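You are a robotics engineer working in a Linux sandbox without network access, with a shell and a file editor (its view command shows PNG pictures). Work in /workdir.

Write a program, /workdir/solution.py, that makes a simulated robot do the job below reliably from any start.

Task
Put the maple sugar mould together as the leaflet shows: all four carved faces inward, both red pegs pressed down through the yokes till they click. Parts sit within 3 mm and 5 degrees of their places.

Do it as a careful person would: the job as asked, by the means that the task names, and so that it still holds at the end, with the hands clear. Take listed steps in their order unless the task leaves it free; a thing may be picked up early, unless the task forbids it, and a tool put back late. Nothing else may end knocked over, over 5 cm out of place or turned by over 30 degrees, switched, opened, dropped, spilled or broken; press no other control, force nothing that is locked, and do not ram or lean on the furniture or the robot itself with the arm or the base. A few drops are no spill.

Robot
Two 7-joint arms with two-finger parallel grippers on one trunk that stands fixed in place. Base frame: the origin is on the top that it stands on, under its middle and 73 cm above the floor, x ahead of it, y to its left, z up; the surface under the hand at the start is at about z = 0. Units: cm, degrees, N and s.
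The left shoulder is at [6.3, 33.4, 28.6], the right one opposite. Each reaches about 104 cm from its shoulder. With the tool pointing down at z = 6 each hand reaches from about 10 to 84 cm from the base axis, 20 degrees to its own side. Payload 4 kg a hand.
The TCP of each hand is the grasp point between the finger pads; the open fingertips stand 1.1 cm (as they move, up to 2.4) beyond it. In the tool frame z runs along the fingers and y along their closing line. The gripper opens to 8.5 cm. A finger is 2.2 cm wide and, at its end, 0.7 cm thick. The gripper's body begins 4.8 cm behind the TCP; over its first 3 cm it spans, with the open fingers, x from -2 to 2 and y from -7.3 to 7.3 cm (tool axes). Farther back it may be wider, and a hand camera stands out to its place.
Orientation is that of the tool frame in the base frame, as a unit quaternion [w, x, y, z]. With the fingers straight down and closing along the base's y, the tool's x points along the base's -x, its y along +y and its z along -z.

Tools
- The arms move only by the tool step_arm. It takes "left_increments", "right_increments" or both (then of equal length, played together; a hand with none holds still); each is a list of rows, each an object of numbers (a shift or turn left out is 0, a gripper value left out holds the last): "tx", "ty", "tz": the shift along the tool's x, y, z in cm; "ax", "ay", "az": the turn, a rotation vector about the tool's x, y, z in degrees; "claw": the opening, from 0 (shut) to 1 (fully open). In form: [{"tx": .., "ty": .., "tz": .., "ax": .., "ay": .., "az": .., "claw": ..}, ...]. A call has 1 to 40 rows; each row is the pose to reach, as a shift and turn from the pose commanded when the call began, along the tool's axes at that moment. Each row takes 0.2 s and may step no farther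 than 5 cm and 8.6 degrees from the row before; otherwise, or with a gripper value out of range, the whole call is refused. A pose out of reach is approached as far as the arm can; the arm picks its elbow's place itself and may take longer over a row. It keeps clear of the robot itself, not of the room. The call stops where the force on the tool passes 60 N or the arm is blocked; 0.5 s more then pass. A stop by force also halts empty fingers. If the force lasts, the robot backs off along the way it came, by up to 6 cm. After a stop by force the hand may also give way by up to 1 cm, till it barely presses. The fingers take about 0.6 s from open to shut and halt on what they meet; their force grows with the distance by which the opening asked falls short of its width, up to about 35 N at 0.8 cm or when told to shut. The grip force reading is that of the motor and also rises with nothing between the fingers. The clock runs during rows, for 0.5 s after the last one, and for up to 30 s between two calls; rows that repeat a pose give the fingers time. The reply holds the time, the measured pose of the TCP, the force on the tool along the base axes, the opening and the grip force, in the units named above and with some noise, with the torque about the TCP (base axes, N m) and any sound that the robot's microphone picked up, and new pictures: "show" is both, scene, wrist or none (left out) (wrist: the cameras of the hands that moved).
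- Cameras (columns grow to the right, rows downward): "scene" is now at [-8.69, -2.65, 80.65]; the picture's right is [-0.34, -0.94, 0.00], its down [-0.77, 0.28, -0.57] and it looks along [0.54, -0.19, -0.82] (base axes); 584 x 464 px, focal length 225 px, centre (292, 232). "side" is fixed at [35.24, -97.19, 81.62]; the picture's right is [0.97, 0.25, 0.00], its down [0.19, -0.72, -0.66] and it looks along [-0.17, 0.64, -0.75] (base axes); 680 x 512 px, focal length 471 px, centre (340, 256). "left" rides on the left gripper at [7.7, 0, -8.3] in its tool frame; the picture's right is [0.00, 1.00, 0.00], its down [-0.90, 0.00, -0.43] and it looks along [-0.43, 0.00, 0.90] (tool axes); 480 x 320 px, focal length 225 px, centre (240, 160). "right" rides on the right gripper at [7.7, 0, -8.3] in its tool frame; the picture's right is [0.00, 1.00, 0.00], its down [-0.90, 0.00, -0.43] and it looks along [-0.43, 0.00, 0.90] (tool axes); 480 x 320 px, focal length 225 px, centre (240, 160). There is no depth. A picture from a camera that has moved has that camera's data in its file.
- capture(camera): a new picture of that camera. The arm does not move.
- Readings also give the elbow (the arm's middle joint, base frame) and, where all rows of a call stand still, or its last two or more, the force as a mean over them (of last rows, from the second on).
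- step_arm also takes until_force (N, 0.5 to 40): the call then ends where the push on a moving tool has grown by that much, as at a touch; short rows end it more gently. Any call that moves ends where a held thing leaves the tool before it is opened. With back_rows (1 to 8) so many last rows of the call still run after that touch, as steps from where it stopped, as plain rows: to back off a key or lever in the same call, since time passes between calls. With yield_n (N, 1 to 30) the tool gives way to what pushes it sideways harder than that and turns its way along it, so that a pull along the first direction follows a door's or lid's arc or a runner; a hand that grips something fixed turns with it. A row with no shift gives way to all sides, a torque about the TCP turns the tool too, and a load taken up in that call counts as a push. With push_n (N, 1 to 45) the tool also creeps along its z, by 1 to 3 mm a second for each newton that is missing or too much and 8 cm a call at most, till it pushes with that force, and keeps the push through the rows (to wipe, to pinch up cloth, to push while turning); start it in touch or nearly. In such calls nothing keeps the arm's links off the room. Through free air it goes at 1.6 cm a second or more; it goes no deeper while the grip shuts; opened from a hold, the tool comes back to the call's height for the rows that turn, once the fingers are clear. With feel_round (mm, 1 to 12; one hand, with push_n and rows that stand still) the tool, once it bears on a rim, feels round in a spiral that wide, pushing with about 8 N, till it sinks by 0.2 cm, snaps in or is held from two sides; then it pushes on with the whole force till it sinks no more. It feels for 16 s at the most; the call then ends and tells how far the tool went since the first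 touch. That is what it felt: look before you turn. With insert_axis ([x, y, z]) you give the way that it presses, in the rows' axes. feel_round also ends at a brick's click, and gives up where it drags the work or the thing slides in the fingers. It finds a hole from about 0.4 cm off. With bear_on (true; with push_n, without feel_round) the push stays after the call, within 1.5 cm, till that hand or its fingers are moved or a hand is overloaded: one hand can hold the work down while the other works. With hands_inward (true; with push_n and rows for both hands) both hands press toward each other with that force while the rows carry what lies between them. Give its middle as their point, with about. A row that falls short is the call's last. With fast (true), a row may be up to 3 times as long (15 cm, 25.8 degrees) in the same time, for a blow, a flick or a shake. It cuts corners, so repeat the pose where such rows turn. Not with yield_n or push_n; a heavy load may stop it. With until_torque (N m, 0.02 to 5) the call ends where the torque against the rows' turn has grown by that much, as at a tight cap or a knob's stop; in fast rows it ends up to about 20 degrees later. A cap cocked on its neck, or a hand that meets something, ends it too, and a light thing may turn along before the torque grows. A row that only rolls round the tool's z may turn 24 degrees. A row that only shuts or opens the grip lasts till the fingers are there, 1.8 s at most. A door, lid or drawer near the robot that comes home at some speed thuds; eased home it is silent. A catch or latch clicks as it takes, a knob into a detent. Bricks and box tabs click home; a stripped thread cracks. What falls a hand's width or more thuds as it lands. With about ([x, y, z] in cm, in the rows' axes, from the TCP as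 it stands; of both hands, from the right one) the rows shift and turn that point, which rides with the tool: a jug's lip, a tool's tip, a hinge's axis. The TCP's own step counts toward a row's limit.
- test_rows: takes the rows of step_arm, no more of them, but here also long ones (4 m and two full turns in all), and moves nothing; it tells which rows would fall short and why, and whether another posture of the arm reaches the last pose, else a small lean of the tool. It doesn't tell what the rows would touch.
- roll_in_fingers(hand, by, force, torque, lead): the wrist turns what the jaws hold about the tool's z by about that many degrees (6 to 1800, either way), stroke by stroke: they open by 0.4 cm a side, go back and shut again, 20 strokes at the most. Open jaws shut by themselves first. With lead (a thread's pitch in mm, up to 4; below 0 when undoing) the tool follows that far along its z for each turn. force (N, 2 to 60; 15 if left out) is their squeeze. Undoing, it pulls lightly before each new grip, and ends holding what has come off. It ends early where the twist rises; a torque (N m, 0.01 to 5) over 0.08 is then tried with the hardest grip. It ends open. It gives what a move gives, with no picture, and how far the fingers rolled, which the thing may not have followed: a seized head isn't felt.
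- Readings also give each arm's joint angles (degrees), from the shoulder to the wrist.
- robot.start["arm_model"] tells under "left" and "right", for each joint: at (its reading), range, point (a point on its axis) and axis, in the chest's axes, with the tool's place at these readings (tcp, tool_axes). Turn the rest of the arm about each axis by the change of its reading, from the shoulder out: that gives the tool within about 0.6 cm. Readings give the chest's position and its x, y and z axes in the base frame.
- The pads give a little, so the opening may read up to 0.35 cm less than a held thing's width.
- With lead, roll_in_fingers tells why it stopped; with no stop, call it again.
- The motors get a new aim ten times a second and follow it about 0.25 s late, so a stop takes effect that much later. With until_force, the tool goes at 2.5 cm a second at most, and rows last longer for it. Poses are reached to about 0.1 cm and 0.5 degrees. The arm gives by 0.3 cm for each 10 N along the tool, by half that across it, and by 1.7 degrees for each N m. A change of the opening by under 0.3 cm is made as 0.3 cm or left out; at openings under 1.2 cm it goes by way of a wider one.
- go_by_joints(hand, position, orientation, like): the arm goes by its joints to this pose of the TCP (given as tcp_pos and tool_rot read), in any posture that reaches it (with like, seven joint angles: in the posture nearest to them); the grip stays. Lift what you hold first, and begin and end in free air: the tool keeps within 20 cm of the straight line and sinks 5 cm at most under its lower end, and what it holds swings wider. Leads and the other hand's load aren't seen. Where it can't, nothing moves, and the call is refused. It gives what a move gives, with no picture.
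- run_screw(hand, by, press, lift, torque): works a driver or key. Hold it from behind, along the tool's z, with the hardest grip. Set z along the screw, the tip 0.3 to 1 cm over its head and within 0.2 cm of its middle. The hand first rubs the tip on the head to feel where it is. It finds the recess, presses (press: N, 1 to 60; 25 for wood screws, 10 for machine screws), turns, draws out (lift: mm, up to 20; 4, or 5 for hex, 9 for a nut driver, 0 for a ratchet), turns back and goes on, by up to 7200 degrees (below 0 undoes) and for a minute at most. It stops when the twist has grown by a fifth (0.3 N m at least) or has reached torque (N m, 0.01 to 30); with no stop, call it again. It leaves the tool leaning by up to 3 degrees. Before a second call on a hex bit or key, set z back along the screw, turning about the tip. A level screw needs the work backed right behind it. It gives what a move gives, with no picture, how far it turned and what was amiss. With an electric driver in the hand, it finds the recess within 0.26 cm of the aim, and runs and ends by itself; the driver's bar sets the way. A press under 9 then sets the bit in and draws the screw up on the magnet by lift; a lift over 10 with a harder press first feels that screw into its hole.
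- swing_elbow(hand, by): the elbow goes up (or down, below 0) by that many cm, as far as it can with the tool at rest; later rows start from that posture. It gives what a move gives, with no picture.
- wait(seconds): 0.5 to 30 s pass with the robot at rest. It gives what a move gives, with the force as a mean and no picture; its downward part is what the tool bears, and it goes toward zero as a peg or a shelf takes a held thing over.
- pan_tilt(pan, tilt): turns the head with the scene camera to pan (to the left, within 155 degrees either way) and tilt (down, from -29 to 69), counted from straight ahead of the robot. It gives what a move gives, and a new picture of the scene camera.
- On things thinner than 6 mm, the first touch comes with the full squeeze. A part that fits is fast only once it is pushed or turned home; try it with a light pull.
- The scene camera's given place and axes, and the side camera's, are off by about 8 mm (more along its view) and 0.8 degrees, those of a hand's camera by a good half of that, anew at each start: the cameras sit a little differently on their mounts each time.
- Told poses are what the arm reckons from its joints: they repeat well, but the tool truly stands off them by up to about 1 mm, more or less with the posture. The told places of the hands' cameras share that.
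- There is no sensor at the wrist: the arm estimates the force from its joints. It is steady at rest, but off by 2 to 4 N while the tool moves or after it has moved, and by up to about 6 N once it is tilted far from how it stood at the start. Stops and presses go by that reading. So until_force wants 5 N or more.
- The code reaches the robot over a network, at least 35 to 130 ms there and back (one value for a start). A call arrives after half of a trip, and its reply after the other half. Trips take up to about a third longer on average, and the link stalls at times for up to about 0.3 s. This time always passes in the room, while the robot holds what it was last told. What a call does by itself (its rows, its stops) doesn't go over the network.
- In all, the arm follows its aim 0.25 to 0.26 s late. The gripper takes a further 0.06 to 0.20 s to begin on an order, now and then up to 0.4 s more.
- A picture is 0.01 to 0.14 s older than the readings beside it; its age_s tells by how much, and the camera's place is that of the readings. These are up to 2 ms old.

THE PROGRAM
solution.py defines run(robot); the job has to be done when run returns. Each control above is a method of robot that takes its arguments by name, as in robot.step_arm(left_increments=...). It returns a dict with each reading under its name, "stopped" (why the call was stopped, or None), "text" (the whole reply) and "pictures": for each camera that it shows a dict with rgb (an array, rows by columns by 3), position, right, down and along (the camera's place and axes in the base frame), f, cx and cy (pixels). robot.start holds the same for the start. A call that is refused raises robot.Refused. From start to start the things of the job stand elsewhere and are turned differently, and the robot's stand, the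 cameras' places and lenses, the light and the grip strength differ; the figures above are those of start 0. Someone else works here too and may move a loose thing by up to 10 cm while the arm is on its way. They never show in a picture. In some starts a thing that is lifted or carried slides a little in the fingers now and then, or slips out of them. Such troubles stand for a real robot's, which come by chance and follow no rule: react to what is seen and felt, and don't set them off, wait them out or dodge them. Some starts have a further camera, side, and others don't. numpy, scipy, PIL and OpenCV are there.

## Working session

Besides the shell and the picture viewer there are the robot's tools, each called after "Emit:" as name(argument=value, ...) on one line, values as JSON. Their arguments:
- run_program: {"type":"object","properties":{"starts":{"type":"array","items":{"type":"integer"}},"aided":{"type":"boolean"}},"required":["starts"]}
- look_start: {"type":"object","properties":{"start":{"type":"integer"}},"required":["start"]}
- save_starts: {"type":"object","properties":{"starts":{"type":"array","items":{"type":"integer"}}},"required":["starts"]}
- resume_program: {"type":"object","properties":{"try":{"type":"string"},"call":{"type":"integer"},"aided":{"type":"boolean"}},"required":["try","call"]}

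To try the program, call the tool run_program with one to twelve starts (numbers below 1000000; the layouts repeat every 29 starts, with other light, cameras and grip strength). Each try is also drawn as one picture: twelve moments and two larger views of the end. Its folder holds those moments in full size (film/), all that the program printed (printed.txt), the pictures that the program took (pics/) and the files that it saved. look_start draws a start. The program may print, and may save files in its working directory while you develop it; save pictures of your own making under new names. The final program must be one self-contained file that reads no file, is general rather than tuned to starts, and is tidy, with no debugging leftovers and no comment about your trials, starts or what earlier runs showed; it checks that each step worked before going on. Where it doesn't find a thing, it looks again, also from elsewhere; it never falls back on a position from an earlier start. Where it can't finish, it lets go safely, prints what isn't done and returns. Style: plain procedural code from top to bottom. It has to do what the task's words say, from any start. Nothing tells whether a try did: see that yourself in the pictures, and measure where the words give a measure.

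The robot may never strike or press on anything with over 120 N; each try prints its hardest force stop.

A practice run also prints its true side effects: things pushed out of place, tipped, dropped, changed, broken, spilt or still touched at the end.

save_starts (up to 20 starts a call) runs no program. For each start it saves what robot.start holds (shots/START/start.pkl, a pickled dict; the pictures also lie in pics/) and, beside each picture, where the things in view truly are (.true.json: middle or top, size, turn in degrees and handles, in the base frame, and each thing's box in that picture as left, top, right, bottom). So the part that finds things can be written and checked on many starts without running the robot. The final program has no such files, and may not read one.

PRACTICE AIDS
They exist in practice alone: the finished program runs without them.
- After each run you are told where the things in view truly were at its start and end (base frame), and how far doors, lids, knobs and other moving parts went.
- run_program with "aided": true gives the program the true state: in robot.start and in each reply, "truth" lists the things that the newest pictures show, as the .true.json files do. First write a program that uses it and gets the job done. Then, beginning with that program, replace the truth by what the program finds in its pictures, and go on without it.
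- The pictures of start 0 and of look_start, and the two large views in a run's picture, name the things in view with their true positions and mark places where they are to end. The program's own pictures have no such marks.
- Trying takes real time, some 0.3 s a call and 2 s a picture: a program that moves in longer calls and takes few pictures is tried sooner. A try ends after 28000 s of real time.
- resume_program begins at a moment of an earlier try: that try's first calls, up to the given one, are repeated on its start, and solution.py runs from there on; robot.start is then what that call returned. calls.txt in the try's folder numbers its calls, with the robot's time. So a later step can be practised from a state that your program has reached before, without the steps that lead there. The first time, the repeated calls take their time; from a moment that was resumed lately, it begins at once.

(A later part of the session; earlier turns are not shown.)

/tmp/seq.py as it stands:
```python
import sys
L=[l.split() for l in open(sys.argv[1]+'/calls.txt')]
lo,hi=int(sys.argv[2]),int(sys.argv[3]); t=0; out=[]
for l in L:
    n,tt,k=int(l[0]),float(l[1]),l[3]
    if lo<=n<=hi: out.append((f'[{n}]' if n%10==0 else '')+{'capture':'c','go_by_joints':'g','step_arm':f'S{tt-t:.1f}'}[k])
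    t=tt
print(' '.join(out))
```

View /tmp/why036.png

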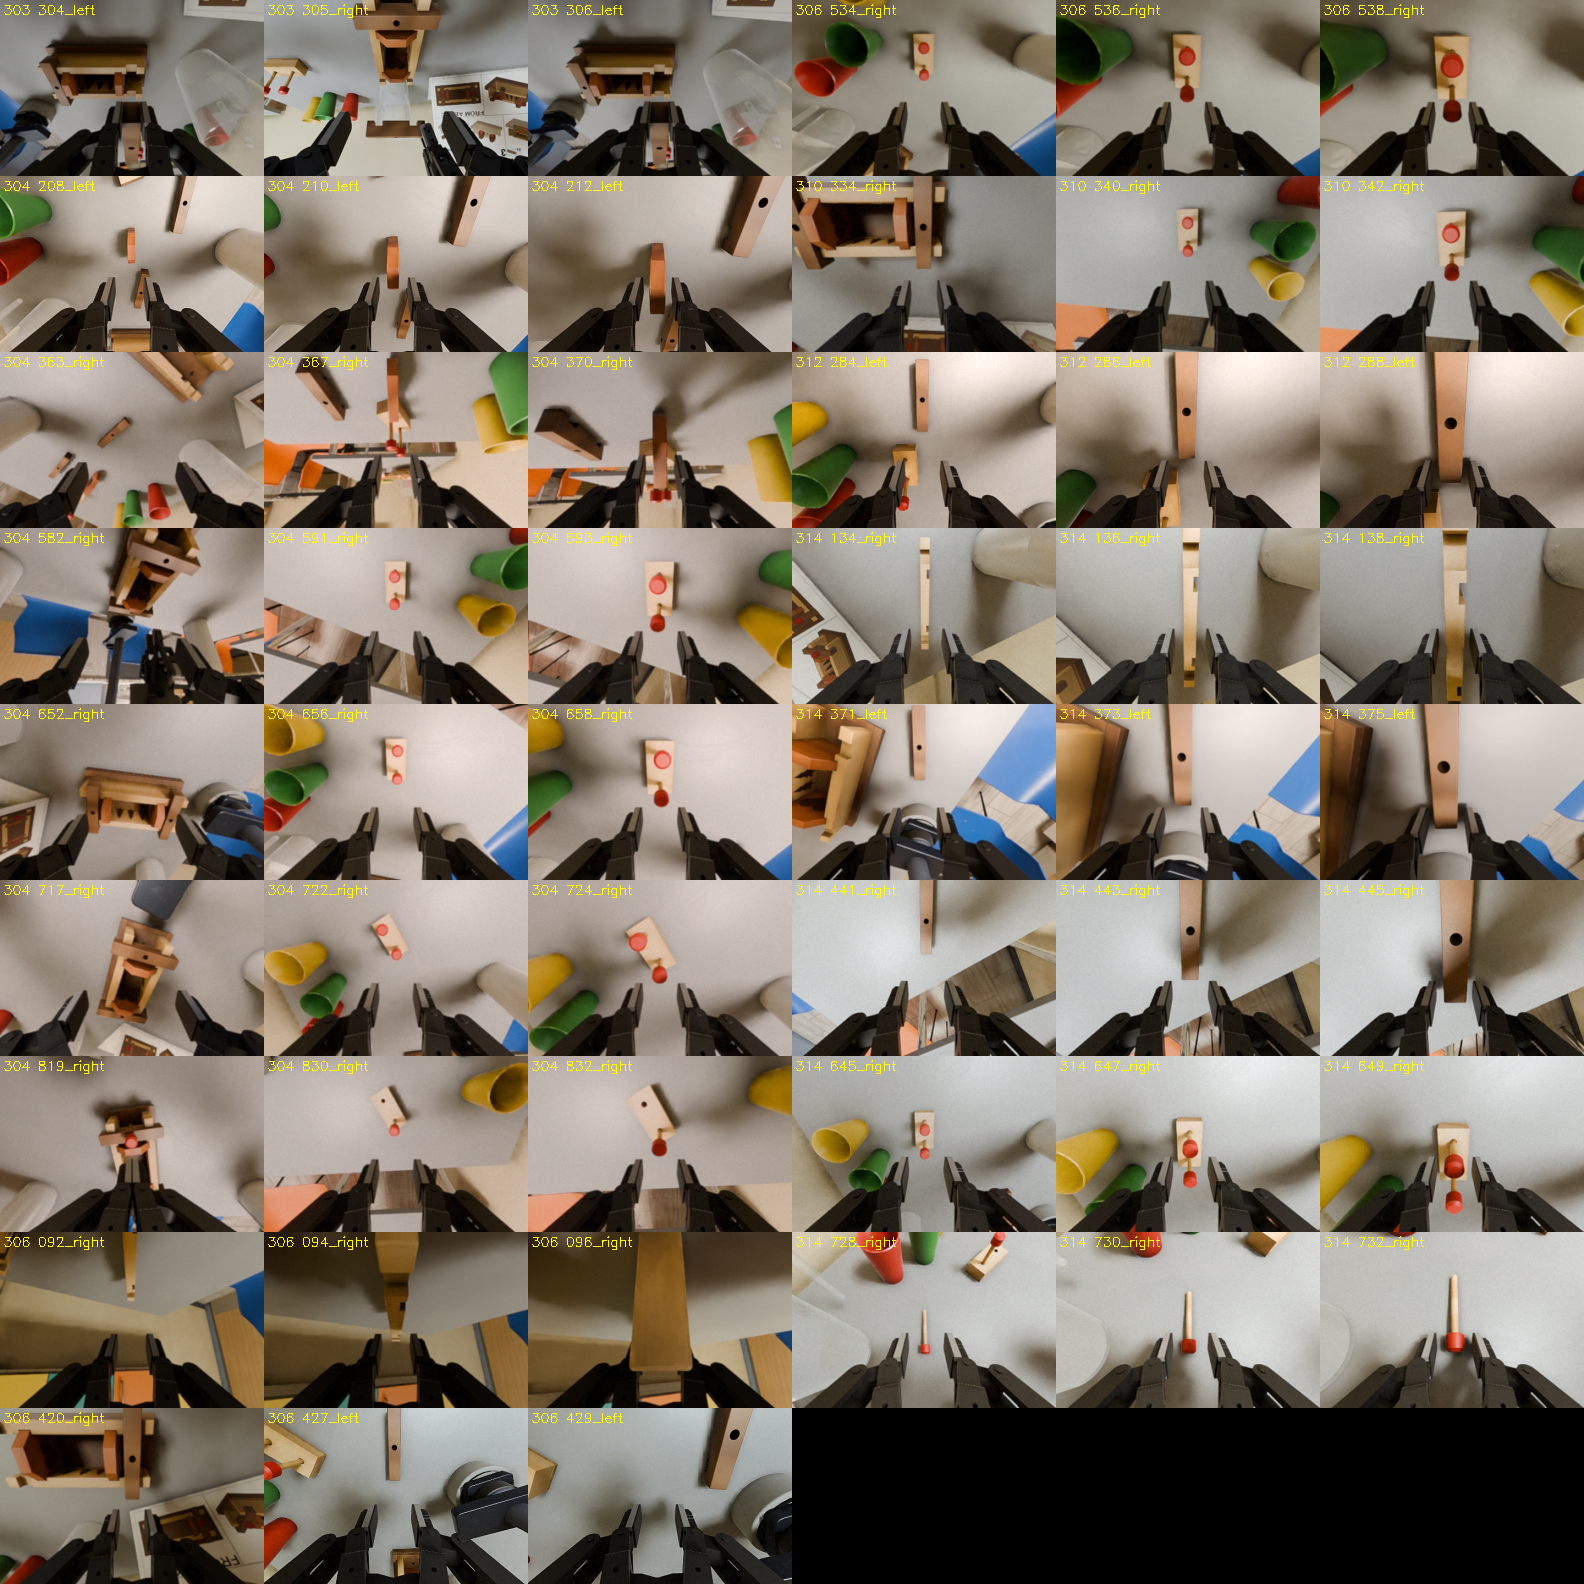

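```bash
cd /workdir; for a in "303 300 312" "304 210 226" "304 368 376" "304 591 600" "304 830 838" "306 94 108" "306 536 549" "310 340 349" "312 286 297" "314 136 153" "314 373 384" "314 443 457" "314 647 661" "314 730 744"; do set -- $a; echo "$1: $(python3 /tmp/seq.py runs/036_start$1 $2 $3)"; done
python3 - <<'EOF'
import glob,cv2,numpy as np
rows=[]
for n,s in [(304,223),(306,106),(306,547),(312,295),(314,151),(314,382),(314,455),(314,742)]:
    fs=sorted(glob.glob(f'runs/036_start{n}/pics/*_left.png')+glob.glob(f'runs/036_start{n}/pics/*_right.png'),key=lambda f:int(f.split('/')[-1].split('_')[0]))
    fs=[f for f in fs if int(f.split('/')[-1].split('_')[0])>=s][:14:2][:6]
    ims=[]
    for f in fs:
        im=cv2.resize(cv2.imread(f),None,fx=.6,fy=.6,interpolation=cv2.INTER_AREA); cv2.putText(im,f'{n} '+f.split('/')[-1][:-4],(3,14),0,.45,(0,255,255),1); ims.append(im)
    rows.append(np.hstack(ims))
cv2.imwrite('/tmp/after036.png',np.vstack(rows))
EOF
```

```text
303: [300]c S2.3 S2.8 c c c c S2.7 c c [310]S2.1 c c
304: [210]c g c g c g c g c g [220]c g g c g g c
304: g g [370]g c g c g c g
304: c g g c S31.6 g g c S3.8 [600]c
304: [830]g c S3.8 c S2.2 c S1.4 S2.0 S1.8
306: g c g g S2.0 c [100]g c g c g c g c g
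306: g g g c [540]g g g c g g g c g g
310: [340]g g c g g c g g g g
312: c g c g [290]c g g c g g c g
314: g S1.6 c g [140]c g c g c g c g c g [150]c g c g
314: g c g g c g g [380]g g c g c
314: c g g c g g g [450]c g g c g g c g
314: c g g [650]c g g c g g c g g c [660]g g
314: [730]c g g c g g c g g c [740]S31.6 g g g g
```

View /tmp/after036.png

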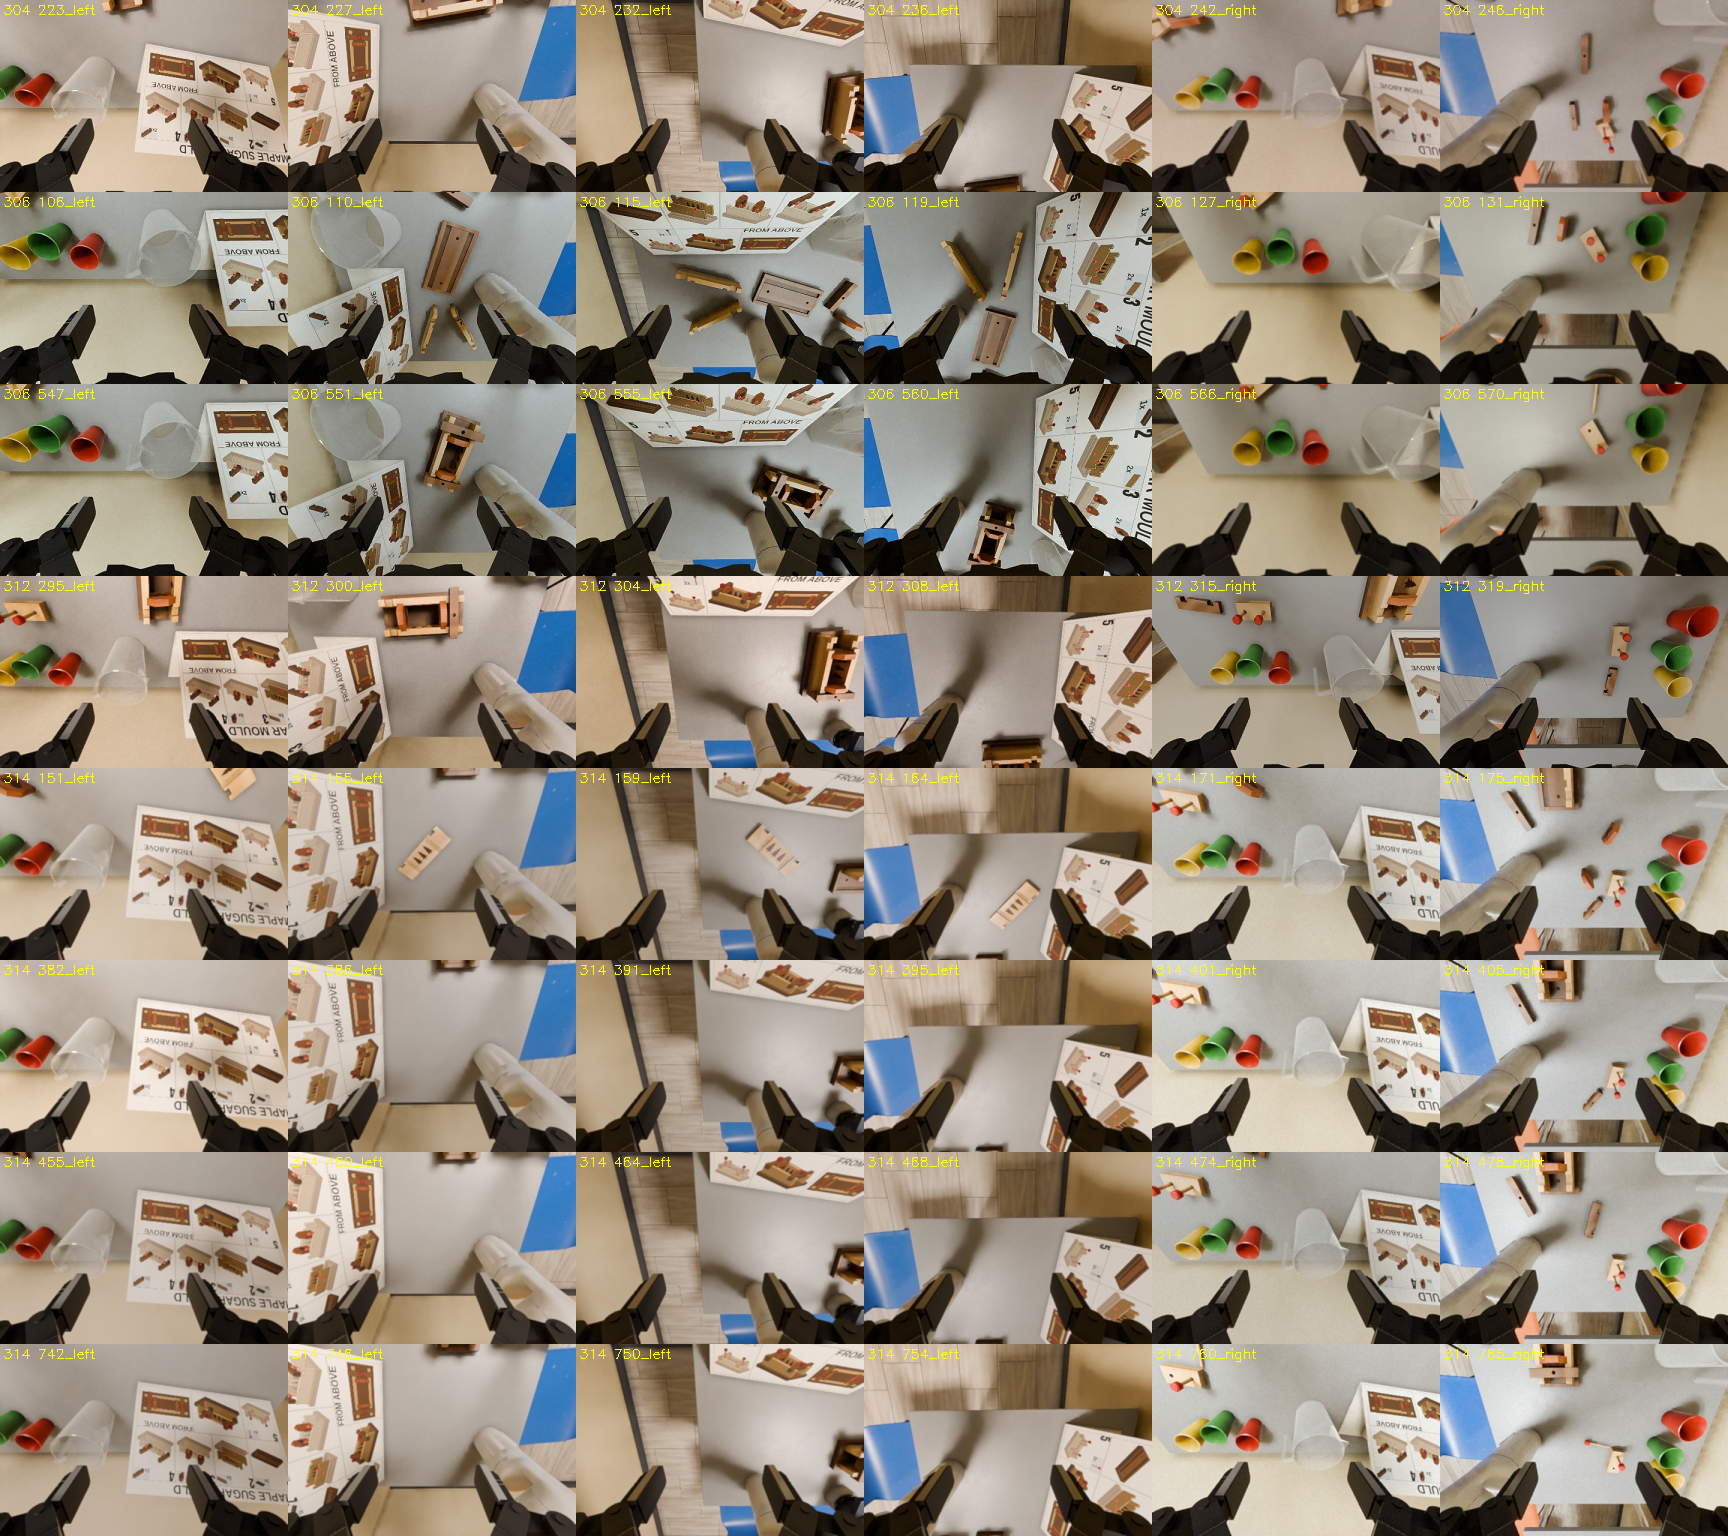

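```bash
cd /workdir; python3 - <<'EOF'
import glob,cv2,numpy as np
ims=[]
for n in range(303,315):
    fs=sorted(glob.glob(f'runs/036_start{n}/pics/*_left.png')+glob.glob(f'runs/036_start{n}/pics/*_right.png'),key=lambda f:int(f.split('/')[-1].split('_')[0]))
    for f in fs[-2:]:
        im=cv2.resize(cv2.imread(f)[50:250,130:350],None,fx=1.25,fy=1.25,interpolation=cv2.INTER_CUBIC)
        im=(255*(im/255.)**0.7).astype('uint8'); cv2.putText(im,str(n),(3,14),0,.5,(0,255,255),1); ims.append(im)
cv2.imwrite('/tmp/end036.png',np.vstack([np.hstack(ims[i:i+6]) for i in range(0,24,6)]))
EOF
sed -n 1,30p solution.py; grep -nE "print\(|open\(|pickle|truth|sleep|TODO|debug|trial|practice" solution.py; cmp solution.py runs/036_start314/solution.py && echo "same as tried"
```

```text
"""Puts the maple sugar mould together: sides, ends, yokes and pegs, in the leaflet's order.

Lengths are in cm and angles in degrees. A pose is a 4 x 4 matrix in the base frame.
Everything is found with the two hand cameras, by fitting the edges of known shapes.
"""
import functools
import itertools

import cv2
import numpy as np
from scipy import fft, ndimage
from scipy.spatial import cKDTree
from scipy.spatial.transform import Rotation

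HANDS = ("left", "right")
STATE = {}


# ---------------------------------------------------------------- poses

def pose(shift=(0, 0, 0), turn=(0, 0, 0)):
    """A pose from a shift and a rotation vector."""
    frame = np.eye(4)
    frame[:3, :3] = Rotation.from_rotvec(turn, degrees=True).as_matrix()
    frame[:3, 3] = shift
    return frame


def twist(frame):
    """The shift and the rotation vector of a pose, as six numbers."""
2183:            print("The robot refused a move:", refusal)
2186:            print(f"Not done: {len(free_places(kind))} of the 2 {kind}s not in place.")
2188:        print("Not done: a peg has not clicked.")
2190:        print("The mould is together.")
same as tried
```

View /tmp/end036.png

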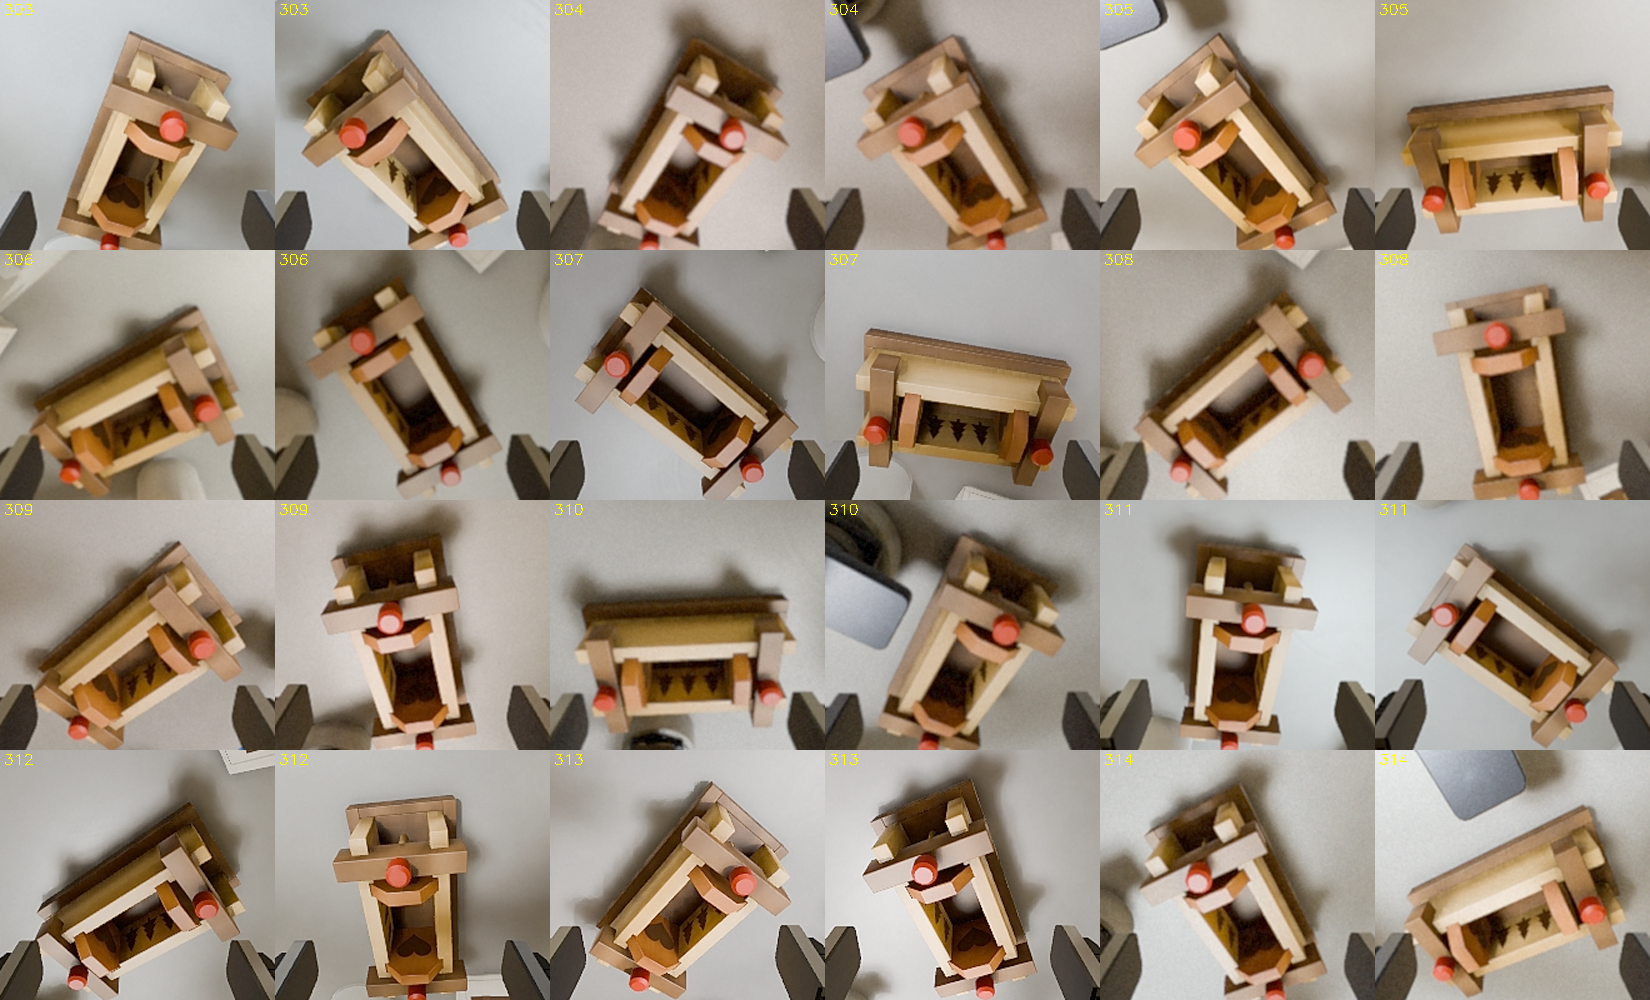

